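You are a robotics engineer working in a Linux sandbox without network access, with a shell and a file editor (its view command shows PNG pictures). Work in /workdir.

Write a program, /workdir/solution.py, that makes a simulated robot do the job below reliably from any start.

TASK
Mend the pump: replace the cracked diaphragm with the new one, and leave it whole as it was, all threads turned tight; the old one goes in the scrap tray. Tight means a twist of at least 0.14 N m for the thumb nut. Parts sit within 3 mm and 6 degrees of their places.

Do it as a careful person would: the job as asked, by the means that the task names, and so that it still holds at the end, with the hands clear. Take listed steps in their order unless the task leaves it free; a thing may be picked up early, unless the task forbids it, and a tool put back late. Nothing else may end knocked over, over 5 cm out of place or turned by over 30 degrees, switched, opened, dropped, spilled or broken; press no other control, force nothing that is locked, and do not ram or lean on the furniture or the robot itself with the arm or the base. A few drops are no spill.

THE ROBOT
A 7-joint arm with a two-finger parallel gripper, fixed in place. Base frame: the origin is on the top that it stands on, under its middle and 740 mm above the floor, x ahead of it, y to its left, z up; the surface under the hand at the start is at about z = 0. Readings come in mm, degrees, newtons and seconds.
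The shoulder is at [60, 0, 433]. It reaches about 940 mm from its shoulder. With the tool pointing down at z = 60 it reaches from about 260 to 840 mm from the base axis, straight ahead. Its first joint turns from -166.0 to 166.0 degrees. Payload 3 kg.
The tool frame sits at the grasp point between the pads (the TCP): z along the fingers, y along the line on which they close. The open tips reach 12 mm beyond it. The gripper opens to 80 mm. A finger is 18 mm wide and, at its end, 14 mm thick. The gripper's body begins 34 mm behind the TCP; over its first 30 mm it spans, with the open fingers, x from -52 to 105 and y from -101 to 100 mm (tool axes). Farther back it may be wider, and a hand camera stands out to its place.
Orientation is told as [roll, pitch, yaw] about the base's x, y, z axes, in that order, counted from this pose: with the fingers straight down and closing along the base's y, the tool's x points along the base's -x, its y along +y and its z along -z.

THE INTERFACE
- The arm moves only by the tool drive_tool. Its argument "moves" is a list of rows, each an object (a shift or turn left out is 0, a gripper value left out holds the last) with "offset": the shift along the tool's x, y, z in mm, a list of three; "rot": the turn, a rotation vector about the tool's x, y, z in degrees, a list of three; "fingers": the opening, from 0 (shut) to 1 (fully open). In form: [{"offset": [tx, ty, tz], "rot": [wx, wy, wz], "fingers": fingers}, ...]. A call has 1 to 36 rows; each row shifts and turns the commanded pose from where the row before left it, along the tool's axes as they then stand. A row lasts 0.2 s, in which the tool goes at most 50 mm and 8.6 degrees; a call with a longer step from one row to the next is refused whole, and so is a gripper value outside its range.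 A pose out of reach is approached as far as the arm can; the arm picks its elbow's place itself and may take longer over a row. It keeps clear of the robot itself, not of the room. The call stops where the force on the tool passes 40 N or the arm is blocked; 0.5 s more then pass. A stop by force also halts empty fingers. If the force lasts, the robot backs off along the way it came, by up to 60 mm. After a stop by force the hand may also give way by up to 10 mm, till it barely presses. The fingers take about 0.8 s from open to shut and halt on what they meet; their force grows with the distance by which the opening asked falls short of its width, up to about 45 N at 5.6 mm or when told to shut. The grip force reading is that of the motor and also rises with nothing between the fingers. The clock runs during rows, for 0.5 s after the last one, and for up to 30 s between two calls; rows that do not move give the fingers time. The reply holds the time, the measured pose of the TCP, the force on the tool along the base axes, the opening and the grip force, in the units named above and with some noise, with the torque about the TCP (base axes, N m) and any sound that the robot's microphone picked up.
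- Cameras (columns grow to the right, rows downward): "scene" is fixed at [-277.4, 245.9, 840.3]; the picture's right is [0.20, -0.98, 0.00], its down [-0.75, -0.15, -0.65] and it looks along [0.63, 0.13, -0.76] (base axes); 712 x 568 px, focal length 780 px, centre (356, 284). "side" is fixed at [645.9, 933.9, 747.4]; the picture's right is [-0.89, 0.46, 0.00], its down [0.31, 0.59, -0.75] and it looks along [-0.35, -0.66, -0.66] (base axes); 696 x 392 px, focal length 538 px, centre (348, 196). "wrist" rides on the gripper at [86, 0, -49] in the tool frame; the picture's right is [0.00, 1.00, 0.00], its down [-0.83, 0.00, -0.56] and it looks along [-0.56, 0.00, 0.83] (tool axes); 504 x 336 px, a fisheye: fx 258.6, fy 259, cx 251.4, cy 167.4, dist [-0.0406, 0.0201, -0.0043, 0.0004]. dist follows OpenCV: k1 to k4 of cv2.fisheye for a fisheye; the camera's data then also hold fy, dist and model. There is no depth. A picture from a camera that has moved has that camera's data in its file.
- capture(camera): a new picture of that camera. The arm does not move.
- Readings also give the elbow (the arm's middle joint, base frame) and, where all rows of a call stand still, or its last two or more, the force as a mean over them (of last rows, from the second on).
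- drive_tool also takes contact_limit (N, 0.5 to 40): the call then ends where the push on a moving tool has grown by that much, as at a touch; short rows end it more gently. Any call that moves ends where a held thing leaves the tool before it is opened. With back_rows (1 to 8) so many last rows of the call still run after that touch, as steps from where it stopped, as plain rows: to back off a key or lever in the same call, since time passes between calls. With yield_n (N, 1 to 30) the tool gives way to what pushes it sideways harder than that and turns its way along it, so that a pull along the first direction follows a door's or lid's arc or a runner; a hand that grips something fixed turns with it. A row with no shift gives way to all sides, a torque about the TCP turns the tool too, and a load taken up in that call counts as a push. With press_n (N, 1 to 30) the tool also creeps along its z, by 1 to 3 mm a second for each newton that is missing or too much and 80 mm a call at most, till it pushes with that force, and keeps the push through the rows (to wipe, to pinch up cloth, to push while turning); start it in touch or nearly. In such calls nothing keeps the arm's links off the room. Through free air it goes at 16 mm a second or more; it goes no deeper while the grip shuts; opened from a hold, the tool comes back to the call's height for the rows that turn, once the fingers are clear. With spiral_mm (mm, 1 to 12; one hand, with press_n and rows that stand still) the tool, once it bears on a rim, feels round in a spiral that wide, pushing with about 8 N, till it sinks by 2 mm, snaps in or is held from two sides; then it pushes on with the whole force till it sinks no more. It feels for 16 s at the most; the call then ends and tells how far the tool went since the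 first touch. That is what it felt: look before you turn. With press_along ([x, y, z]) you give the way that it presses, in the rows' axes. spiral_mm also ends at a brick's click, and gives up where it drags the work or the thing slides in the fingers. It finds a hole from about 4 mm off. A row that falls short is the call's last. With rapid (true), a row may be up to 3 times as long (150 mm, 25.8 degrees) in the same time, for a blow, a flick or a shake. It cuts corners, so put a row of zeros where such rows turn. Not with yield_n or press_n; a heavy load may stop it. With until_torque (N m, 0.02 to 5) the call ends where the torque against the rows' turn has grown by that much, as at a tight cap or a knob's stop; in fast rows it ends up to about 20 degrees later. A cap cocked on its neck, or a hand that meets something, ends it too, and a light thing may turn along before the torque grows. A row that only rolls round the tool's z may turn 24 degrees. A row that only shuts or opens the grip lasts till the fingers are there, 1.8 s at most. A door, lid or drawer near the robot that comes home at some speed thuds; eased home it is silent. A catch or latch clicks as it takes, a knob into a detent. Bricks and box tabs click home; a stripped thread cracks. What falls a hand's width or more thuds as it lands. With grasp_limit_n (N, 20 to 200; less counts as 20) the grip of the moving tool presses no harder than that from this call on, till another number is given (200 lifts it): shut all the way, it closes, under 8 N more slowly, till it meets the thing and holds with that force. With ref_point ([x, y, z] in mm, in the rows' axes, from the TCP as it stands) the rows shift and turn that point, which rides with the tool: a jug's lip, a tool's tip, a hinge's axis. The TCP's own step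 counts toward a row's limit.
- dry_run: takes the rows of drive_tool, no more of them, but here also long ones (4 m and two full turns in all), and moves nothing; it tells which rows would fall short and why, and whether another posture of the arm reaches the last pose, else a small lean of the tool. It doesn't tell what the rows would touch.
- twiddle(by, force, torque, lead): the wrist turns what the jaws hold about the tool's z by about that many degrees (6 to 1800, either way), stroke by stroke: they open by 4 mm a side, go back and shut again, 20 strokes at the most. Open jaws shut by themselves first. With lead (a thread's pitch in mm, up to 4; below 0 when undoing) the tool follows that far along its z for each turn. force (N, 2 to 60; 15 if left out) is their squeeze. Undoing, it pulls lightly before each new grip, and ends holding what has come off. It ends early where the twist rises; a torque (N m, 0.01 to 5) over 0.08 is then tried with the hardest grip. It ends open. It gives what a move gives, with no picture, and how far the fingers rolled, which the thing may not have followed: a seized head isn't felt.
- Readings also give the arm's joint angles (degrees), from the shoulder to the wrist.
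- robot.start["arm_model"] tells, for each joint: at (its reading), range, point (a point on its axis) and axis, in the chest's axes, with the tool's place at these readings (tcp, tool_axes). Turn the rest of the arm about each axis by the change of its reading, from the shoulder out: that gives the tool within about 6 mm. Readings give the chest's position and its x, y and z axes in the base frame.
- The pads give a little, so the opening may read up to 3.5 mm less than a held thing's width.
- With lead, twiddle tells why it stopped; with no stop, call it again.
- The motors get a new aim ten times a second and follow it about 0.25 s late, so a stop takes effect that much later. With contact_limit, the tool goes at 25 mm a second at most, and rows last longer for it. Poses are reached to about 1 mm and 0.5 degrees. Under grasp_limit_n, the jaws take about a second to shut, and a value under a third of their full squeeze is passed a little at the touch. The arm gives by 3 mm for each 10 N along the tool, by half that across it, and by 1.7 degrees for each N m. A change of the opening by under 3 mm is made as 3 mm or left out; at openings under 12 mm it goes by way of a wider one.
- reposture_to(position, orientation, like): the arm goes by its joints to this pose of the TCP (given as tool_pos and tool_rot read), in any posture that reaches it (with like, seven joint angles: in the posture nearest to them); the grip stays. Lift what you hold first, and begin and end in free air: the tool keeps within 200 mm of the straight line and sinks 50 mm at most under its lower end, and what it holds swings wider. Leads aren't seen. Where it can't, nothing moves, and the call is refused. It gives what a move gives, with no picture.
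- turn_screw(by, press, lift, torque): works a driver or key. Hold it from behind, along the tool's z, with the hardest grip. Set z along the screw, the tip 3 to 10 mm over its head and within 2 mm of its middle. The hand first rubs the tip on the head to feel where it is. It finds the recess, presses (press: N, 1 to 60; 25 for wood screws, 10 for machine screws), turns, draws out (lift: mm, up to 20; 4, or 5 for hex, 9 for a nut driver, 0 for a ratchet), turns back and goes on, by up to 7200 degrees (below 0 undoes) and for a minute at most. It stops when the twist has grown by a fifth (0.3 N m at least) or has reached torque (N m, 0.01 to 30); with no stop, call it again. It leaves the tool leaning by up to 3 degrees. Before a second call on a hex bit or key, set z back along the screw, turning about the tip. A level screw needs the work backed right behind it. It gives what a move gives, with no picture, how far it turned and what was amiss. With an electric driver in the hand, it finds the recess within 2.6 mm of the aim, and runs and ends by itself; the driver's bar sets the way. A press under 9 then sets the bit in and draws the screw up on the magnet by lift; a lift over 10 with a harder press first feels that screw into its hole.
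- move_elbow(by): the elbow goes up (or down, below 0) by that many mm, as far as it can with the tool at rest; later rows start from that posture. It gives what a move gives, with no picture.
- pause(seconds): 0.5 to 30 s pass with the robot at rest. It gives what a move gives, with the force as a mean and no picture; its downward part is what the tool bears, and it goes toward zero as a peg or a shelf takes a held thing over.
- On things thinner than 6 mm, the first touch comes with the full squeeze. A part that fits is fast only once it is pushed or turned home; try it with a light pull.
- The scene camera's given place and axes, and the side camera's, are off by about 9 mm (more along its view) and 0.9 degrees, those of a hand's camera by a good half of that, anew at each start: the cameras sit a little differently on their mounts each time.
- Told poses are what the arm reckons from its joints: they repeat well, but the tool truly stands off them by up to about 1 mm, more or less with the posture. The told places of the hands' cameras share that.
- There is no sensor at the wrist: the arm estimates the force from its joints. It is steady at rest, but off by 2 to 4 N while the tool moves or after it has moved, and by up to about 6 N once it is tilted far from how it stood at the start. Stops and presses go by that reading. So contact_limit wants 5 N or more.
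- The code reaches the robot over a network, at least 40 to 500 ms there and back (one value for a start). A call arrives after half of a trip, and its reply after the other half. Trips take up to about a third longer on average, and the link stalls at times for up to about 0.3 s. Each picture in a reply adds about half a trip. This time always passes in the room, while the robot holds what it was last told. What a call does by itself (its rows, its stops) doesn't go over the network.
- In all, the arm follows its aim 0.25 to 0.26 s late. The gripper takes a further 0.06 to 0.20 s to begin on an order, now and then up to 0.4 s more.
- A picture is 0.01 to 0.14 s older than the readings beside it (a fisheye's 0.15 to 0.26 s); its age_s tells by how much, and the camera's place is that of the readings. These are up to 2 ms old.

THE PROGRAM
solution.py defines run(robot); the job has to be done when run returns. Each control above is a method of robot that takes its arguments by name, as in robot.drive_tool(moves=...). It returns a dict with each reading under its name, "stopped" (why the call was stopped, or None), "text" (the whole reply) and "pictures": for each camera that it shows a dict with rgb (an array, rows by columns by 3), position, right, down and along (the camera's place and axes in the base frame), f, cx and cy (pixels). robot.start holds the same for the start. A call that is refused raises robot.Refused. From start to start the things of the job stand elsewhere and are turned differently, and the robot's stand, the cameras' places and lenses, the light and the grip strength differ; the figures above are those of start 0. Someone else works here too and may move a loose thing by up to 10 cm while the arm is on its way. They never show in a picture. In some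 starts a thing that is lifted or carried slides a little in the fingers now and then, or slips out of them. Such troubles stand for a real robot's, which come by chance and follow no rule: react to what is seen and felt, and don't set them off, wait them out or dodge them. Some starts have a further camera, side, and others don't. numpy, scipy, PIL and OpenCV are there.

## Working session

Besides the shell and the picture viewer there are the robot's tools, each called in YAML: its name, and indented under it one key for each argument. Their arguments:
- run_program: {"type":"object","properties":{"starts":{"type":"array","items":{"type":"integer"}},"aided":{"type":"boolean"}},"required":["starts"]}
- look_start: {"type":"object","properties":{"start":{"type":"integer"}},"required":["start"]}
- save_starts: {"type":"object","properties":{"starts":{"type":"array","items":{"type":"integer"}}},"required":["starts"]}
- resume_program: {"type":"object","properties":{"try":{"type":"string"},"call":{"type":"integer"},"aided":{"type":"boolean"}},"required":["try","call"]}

Start 0 reads:
time: 0.0
tool_pos: [239.5, 347.5, 415.3]
tool_rot: [0.0, 0.0, 0.0]
ft_force: [0.0, 0.0, 0.0]
wrist_torque: [0.0, 0.0, 0.0]
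gripper_width: 79.9
grip_force: 0.1
joint angles: [61.4, -26.6, 1.2, 148.0, 0.6, 58.5, 62.2]
elbow: [26.0, -57.9, 752.8]
chest position: [0.2, -0.2, 432.9]
chest axes: [[1.0, -0.0002, 0.0], [0.0002, 1.0, 0.0], [0.0, 0.0, 1.0]]
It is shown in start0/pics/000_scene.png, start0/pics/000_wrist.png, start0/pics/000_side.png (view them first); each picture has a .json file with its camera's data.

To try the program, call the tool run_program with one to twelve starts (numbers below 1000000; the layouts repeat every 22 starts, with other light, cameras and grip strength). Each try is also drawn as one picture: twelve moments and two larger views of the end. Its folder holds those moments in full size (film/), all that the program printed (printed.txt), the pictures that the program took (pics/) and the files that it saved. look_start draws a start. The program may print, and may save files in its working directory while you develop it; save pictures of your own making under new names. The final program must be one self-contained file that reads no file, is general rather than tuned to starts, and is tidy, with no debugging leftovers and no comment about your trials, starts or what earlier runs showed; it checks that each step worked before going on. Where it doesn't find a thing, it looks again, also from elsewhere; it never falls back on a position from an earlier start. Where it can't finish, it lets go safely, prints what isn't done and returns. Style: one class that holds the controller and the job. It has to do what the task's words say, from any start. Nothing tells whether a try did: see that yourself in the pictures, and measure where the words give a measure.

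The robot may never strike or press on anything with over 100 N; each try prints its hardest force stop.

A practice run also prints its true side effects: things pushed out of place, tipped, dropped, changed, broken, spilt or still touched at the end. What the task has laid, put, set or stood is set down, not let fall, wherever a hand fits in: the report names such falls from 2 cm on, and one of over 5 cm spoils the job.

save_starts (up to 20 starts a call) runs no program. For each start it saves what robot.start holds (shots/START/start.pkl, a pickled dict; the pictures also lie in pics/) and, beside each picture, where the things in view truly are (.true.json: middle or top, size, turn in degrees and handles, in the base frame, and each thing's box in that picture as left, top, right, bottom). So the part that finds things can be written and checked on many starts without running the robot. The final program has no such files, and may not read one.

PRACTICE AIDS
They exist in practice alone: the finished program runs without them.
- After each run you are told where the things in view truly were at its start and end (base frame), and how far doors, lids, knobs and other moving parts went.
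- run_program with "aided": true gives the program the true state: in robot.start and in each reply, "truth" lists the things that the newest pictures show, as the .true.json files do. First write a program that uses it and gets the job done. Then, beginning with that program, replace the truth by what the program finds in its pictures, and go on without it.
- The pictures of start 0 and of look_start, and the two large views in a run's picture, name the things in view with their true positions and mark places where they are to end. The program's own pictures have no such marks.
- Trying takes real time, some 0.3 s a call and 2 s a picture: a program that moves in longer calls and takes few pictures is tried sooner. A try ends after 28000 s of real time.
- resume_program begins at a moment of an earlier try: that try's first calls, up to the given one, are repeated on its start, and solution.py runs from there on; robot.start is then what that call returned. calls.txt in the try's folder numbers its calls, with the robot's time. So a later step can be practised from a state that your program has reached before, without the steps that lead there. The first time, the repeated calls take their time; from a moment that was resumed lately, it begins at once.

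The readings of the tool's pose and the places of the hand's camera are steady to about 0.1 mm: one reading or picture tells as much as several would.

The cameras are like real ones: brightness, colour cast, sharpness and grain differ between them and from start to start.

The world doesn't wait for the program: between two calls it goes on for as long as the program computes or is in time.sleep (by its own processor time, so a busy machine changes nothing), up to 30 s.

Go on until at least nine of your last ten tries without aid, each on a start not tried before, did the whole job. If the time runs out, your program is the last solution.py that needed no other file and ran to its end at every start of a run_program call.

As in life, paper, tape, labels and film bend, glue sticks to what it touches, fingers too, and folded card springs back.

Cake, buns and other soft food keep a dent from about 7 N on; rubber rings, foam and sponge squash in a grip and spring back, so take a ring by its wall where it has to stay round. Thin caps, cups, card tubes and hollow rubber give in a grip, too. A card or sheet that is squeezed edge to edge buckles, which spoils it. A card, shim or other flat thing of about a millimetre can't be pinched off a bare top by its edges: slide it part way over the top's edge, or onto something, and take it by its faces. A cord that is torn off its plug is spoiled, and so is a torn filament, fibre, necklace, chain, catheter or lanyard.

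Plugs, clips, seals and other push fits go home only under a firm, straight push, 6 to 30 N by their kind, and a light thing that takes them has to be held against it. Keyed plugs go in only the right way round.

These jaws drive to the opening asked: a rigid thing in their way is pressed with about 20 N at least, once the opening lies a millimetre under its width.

```bash
cd /workdir; ls -laR . | head -50; cat start0/pics/*.json; nproc; free -g; python3 -c "import cv2, numpy, scipy; print(cv2.__version__, numpy.__version__, scipy.__version__)"
```

```text
.:
total 16
drwxr-xr-x  4 agent agent 4096 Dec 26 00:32 .
drwxr-xr-x 22 root  root  4096 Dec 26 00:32 ..
drwxr-xr-x  2 agent agent 4096 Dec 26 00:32 pics
drwxr-xr-x  3 agent agent 4096 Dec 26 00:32 start0

./pics:
total 8
drwxr-xr-x 2 agent agent 4096 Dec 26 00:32 .
drwxr-xr-x 4 agent agent 4096 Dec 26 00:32 ..

./start0:
total 12
drwxr-xr-x 3 agent agent 4096 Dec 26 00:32 .
drwxr-xr-x 4 agent agent 4096 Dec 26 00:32 ..
drwxr-xr-x 2 agent agent 4096 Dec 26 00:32 pics

./start0/pics:
total 1196
drwxr-xr-x 2 agent agent   4096 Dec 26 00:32 .
drwxr-xr-x 3 agent agent   4096 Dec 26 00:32 ..
-rw-r--r-- 1 agent agent    195 Jan  1  1970 000_scene.json
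-rw-r--r-- 1 agent agent 585685 Jan  1  1970 000_scene.png
-rw-r--r-- 1 agent agent    194 Jan  1  1970 000_side.json
-rw-r--r-- 1 agent agent 383564 Jan  1  1970 000_side.png
-rw-r--r-- 1 agent agent    271 Jan  1  1970 000_wrist.json
-rw-r--r-- 1 agent agent 232740 Jan  1  1970 000_wrist.png
{"position": [-277.4, 245.9, 840.3], "right": [0.1964, -0.9805, 0.0], "down": [-0.749, -0.1501, -0.6453], "along": [0.6328, 0.1268, -0.7639], "f": 780.3, "cx": 356.0, "cy": 284.0, "age_s": 0.117}{"position": [645.9, 933.9, 747.4], "right": [-0.8861, 0.4636, 0.0], "down": [0.3064, 0.5857, -0.7504], "along": [-0.3479, -0.6649, -0.661], "f": 538.5, "cx": 348.0, "cy": 196.0, "age_s": 0.086}{"position": [153.2, 346.9, 464.8], "right": [0.0011, 1.0, -0.0013], "down": [0.8269, -0.0002, 0.5623], "along": [0.5623, -0.0017, -0.8269], "f": 258.6, "cx": 251.4, "cy": 167.4, "fy": 259.0, "dist": [-0.0406, 0.0201, -0.0043, 0.0004], "model": "fisheye", "age_s": 0.213}2
               total        used        free      shared  buff/cache   available
Mem:               3           0           3           0           0           3
Swap:              0           0           0
4.12.0 2.3.5 1.16.1
```

View /workdir/start0/pics/000_scene.png

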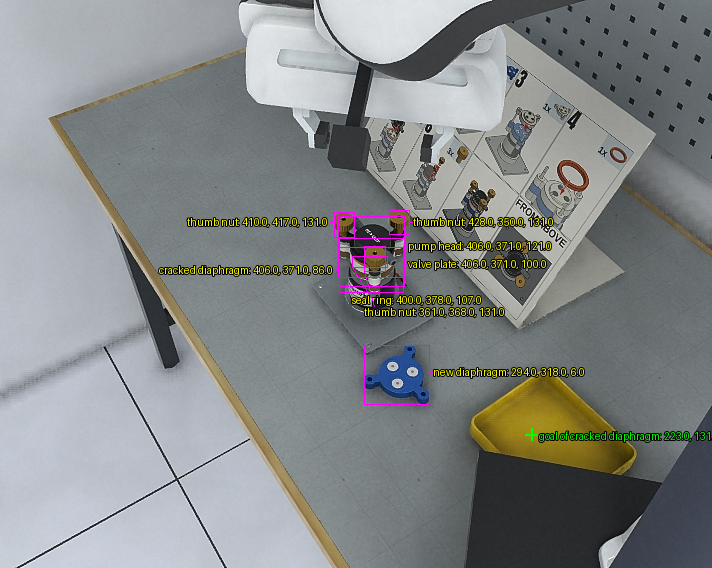

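View /workdir/start0/pics/000_wrist.png

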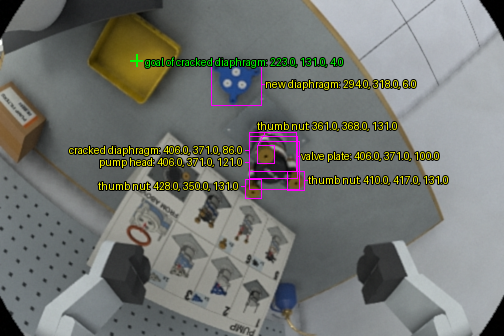

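View /workdir/start0/pics/000_side.png

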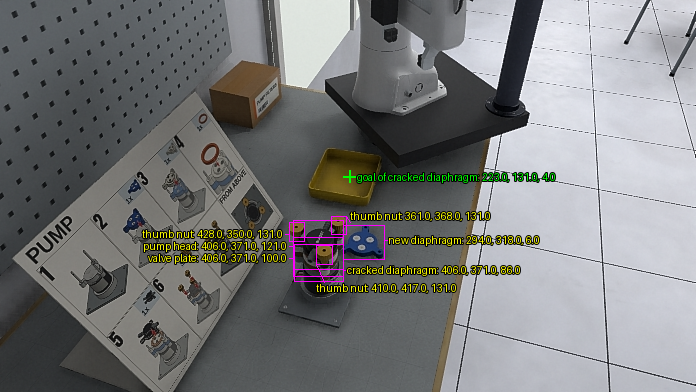

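save_starts:
  starts: [0,1,2,3,4,5,6,7,8,9,10,11,12,13,14,15,16,17,18,19]

```text
shots/0: start.pkl, pics/000_scene.true.json, pics/000_wrist.true.json, pics/000_side.true.json
shots/1: start.pkl, pics/000_scene.true.json, pics/000_wrist.true.json, pics/000_side.true.json
shots/2: start.pkl, pics/000_scene.true.json, pics/000_wrist.true.json, pics/000_side.true.json
shots/3: start.pkl, pics/000_scene.true.json, pics/000_wrist.true.json, pics/000_side.true.json
shots/4: start.pkl, pics/000_scene.true.json, pics/000_wrist.true.json, pics/000_side.true.json
shots/5: start.pkl, pics/000_scene.true.json, pics/000_wrist.true.json, pics/000_side.true.json
shots/6: start.pkl, pics/000_scene.true.json, pics/000_wrist.true.json, pics/000_side.true.json
shots/7: start.pkl, pics/000_scene.true.json, pics/000_wrist.true.json, pics/000_side.true.json
shots/8: start.pkl, pics/000_scene.true.json, pics/000_wrist.true.json, pics/000_side.true.json
shots/9: start.pkl, pics/000_scene.true.json, pics/000_wrist.true.json, pics/000_side.true.json
shots/10: start.pkl, pics/000_scene.true.json, pics/000_wrist.true.json, pics/000_side.true.json
shots/11: start.pkl, pics/000_scene.true.json, pics/000_wrist.true.json, pics/000_side.true.json
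shots/12: start.pkl, pics/000_scene.true.json, pics/000_wrist.true.json, pics/000_side.true.json
shots/13: start.pkl, pics/000_scene.true.json, pics/000_wrist.true.json, pics/000_side.true.json
shots/14: start.pkl, pics/000_scene.true.json, pics/000_wrist.true.json, pics/000_side.true.json
shots/15: start.pkl, pics/000_scene.true.json, pics/000_wrist.true.json, pics/000_side.true.json
shots/16: start.pkl, pics/000_scene.true.json, pics/000_wrist.true.json, pics/000_side.true.json
shots/17: start.pkl, pics/000_scene.true.json, pics/000_wrist.true.json, pics/000_side.true.json
shots/18: start.pkl, pics/000_scene.true.json, pics/000_wrist.true.json, pics/000_side.true.json
shots/19: start.pkl, pics/000_scene.true.json, pics/000_wrist.true.json, pics/000_side.true.json
```

save_starts:
  starts: [20,21,22,23,24,25,26,27,28,29,30,31,32,33,34,35,36,37,38,39]

```text
shots/20: start.pkl, pics/000_scene.true.json, pics/000_wrist.true.json, pics/000_side.true.json
shots/21: start.pkl, pics/000_scene.true.json, pics/000_wrist.true.json, pics/000_side.true.json
shots/22: start.pkl, pics/000_scene.true.json, pics/000_wrist.true.json, pics/000_side.true.json
shots/23: start.pkl, pics/000_scene.true.json, pics/000_wrist.true.json, pics/000_side.true.json
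shots/24: start.pkl, pics/000_scene.true.json, pics/000_wrist.true.json, pics/000_side.true.json
shots/25: start.pkl, pics/000_scene.true.json, pics/000_wrist.true.json, pics/000_side.true.json
shots/26: start.pkl, pics/000_scene.true.json, pics/000_wrist.true.json, pics/000_side.true.json
shots/27: start.pkl, pics/000_scene.true.json, pics/000_wrist.true.json, pics/000_side.true.json
shots/28: start.pkl, pics/000_scene.true.json, pics/000_wrist.true.json, pics/000_side.true.json
shots/29: start.pkl, pics/000_scene.true.json, pics/000_wrist.true.json, pics/000_side.true.json
shots/30: start.pkl, pics/000_scene.true.json, pics/000_wrist.true.json, pics/000_side.true.json
shots/31: start.pkl, pics/000_scene.true.json, pics/000_wrist.true.json, pics/000_side.true.json
shots/32: start.pkl, pics/000_scene.true.json, pics/000_wrist.true.json, pics/000_side.true.json
shots/33: start.pkl, pics/000_scene.true.json, pics/000_wrist.true.json, pics/000_side.true.json
shots/34: start.pkl, pics/000_scene.true.json, pics/000_wrist.true.json, pics/000_side.true.json
shots/35: start.pkl, pics/000_scene.true.json, pics/000_wrist.true.json, pics/000_side.true.json
shots/36: start.pkl, pics/000_scene.true.json, pics/000_wrist.true.json, pics/000_side.true.json
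shots/37: start.pkl, pics/000_scene.true.json, pics/000_wrist.true.json, pics/000_side.true.json
shots/38: start.pkl, pics/000_scene.true.json, pics/000_wrist.true.json, pics/000_side.true.json
shots/39: start.pkl, pics/000_scene.true.json, pics/000_wrist.true.json, pics/000_side.true.json
```

```bash
cd /workdir; ls shots/0 shots/0/pics; cat shots/0/pics/000_scene.true.json; echo; python3 -c "
import pickle
d=pickle.load(open('shots/0/start.pkl','rb'))
for k,v in d.items():
    if k!='pictures': print(k,v)
    else:
        for c,p in v.items(): print(c,{a:(b if a!='rgb' else b.shape) for a,b in p.items()})
"
```

```text
shots/0:
pics
start.pkl

shots/0/pics:
000_scene.json
000_scene.png
000_scene.true.json
000_side.json
000_side.png
000_side.true.json
000_wrist.json
000_wrist.png
000_wrist.true.json
{"time_s": 0.0, "things": [{"name": "new diaphragm", "centre": [294.0, 318.0, 6.0], "size": [84.0, 76.0, 12.0], "yaw": -97.0, "tilt": 0, "foot_top_z": [0.0, 12.0], "box": [364, 345, 429, 404]}, {"name": "valve plate", "centre": [406.0, 371.0, 100.0], "size": [84.0, 76.0, 16.0], "yaw": -135.0, "tilt": 0, "foot_top_z": [92.0, 108.0], "box": [339, 238, 404, 286]}, {"name": "seal ring", "centre": [400.0, 378.0, 107.0], "size": [54.0, 54.0, 5.0], "yaw": -135.0, "tilt": 0, "foot_top_z": [104.0, 109.0], "box": [352, 256, 387, 267]}, {"name": "pump head", "centre": [406.0, 371.0, 121.0], "size": [92.0, 76.0, 23.0], "yaw": -135.0, "tilt": 0, "foot_top_z": [109.0, 132.0], "box": [338, 216, 404, 277]}, {"name": "thumb nut", "centre": [428.0, 350.0, 131.0], "size": [25.0, 25.0, 26.0], "yaw": -135.0, "tilt": 0, "foot_top_z": [118.0, 144.0], "box": [389, 210, 409, 234]}, {"name": "thumb nut", "centre": [410.0, 417.0, 131.0], "size": [25.0, 25.0, 26.0], "yaw": -135.0, "tilt": 0, "foot_top_z":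 [118.0, 144.0], "box": [334, 212, 354, 237]}, {"name": "thumb nut", "centre": [361.0, 368.0, 131.0], "size": [25.0, 25.0, 26.0], "yaw": -135.0, "tilt": 0, "foot_top_z": [118.0, 144.0], "box": [364, 246, 385, 271]}, {"name": "cracked diaphragm", "centre": [406.0, 371.0, 86.0], "size": [84.0, 76.0, 12.0], "yaw": -135.0, "tilt": 0, "foot_top_z": [80.0, 92.0], "box": [339, 247, 403, 292]}, {"name": "scrap", "top": [223.0, 131.0, 4.0], "size": [144.0, 124.0], "yaw": -132.0}]}
stopped None
text time: 0.0
tool_pos: [239.5, 347.5, 415.3]
tool_rot: [0.0, 0.0, 0.0]
ft_force: [0.0, 0.0, 0.0]
wrist_torque: [0.0, 0.0, 0.0]
gripper_width: 79.9
grip_force: 0.1
joint angles: [61.4, -26.6, 1.2, 148.0, 0.6, 58.5, 62.2]
elbow: [26.0, -57.9, 752.8]
chest position: [0.2, -0.2, 432.9]
chest axes: [[1.0, -0.0002, 0.0], [0.0002, 1.0, 0.0], [0.0, 0.0, 1.0]]
time 0.0
tool_pos [239.5, 347.5, 415.3]
tool_rot [0.0, 0.0, 0.0]
ft_force [0.0, 0.0, 0.0]
wrist_torque [0.0, 0.0, 0.0]
gripper_width 79.9
grip_force 0.1
joint angles [61.4, -26.6, 1.2, 148.0, 0.6, 58.5, 62.2]
elbow [26.0, -57.9, 752.8]
chest position [0.2, -0.2, 432.9]
chest axes [[1.0, -0.0002, 0.0], [0.0002, 1.0, 0.0], [0.0, 0.0, 1.0]]
scene {'position': array([-277.4,  245.9,  840.3]), 'right': array([ 0.1964, -0.9805,  0.    ]), 'down': array([-0.749 , -0.1501, -0.6453]), 'along': array([ 0.6328,  0.1268, -0.7639]), 'f': 780.3, 'cx': 356.0, 'cy': 284.0, 'age_s': 0.117, 'rgb': (568, 712, 3)}
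wrist {'position': array([153.2, 346.9, 464.8]), 'right': array([ 0.0011,  1.    , -0.0013]), 'down': array([ 8.269e-01, -2.000e-04,  5.623e-01]), 'along': array([ 0.5623, -0.0017, -0.8269]), 'f': 258.6, 'cx': 251.4, 'cy': 167.4, 'fy': 259.0, 'dist': array([-0.0406,  0.0201, -0.0043,  0.0004]), 'model': 'fisheye', 'age_s': 0.213, 'rgb': (336, 504, 3)}
side {'position': array([645.9, 933.9, 747.4]), 'right': array([-0.8861,  0.4636,  0.    ]), 'down': array([ 0.3064,  0.5857, -0.7504]), 'along': array([-0.3479, -0.6649, -0.661 ]), 'f': 538.5, 'cx': 348.0, 'cy': 196.0, 'age_s': 0.086, 'rgb': (392, 696, 3)}
arm_model {'at': [61.4, -26.57, 1.22, 148.04, 0.64, 58.52, 62.17], 'range': [[-164.0, 164.0], [-99.0, 99.0], [-164.0, 164.0], [6.0, 174.0], [-164.0, 164.0], [-33.0, 179.0], [-209.0, 119.0]], 'point': [[60.0, 0.0, 0.0], [60.0, 0.0, 0.0], [-7.6, -124.1, 282.7], [26.1, -58.5, 319.6], [198.4, 269.6, 189.4], [198.4, 269.6, 189.4], [239.4, 347.5, 82.4]], 'axis': [[0.0, 0.0, 1.0], [-0.878, 0.4787, 0.0], [-0.2141, -0.3927, 0.8944], [-0.8869, 0.4618, -0.0095], [0.3983, 0.7541, -0.5222], [-0.8843, 0.467, 0.0], [0.0, 0.0, -1.0]], 'slides': [False, False, False, False, False, False, False], 'tcp': [239.4, 347.4, -17.6], 'tool_axes': [[-1.0, 0.0002, 0.0], [0.0002, 1.0, 0.0], [0.0, 0.0, -1.0]]}
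```

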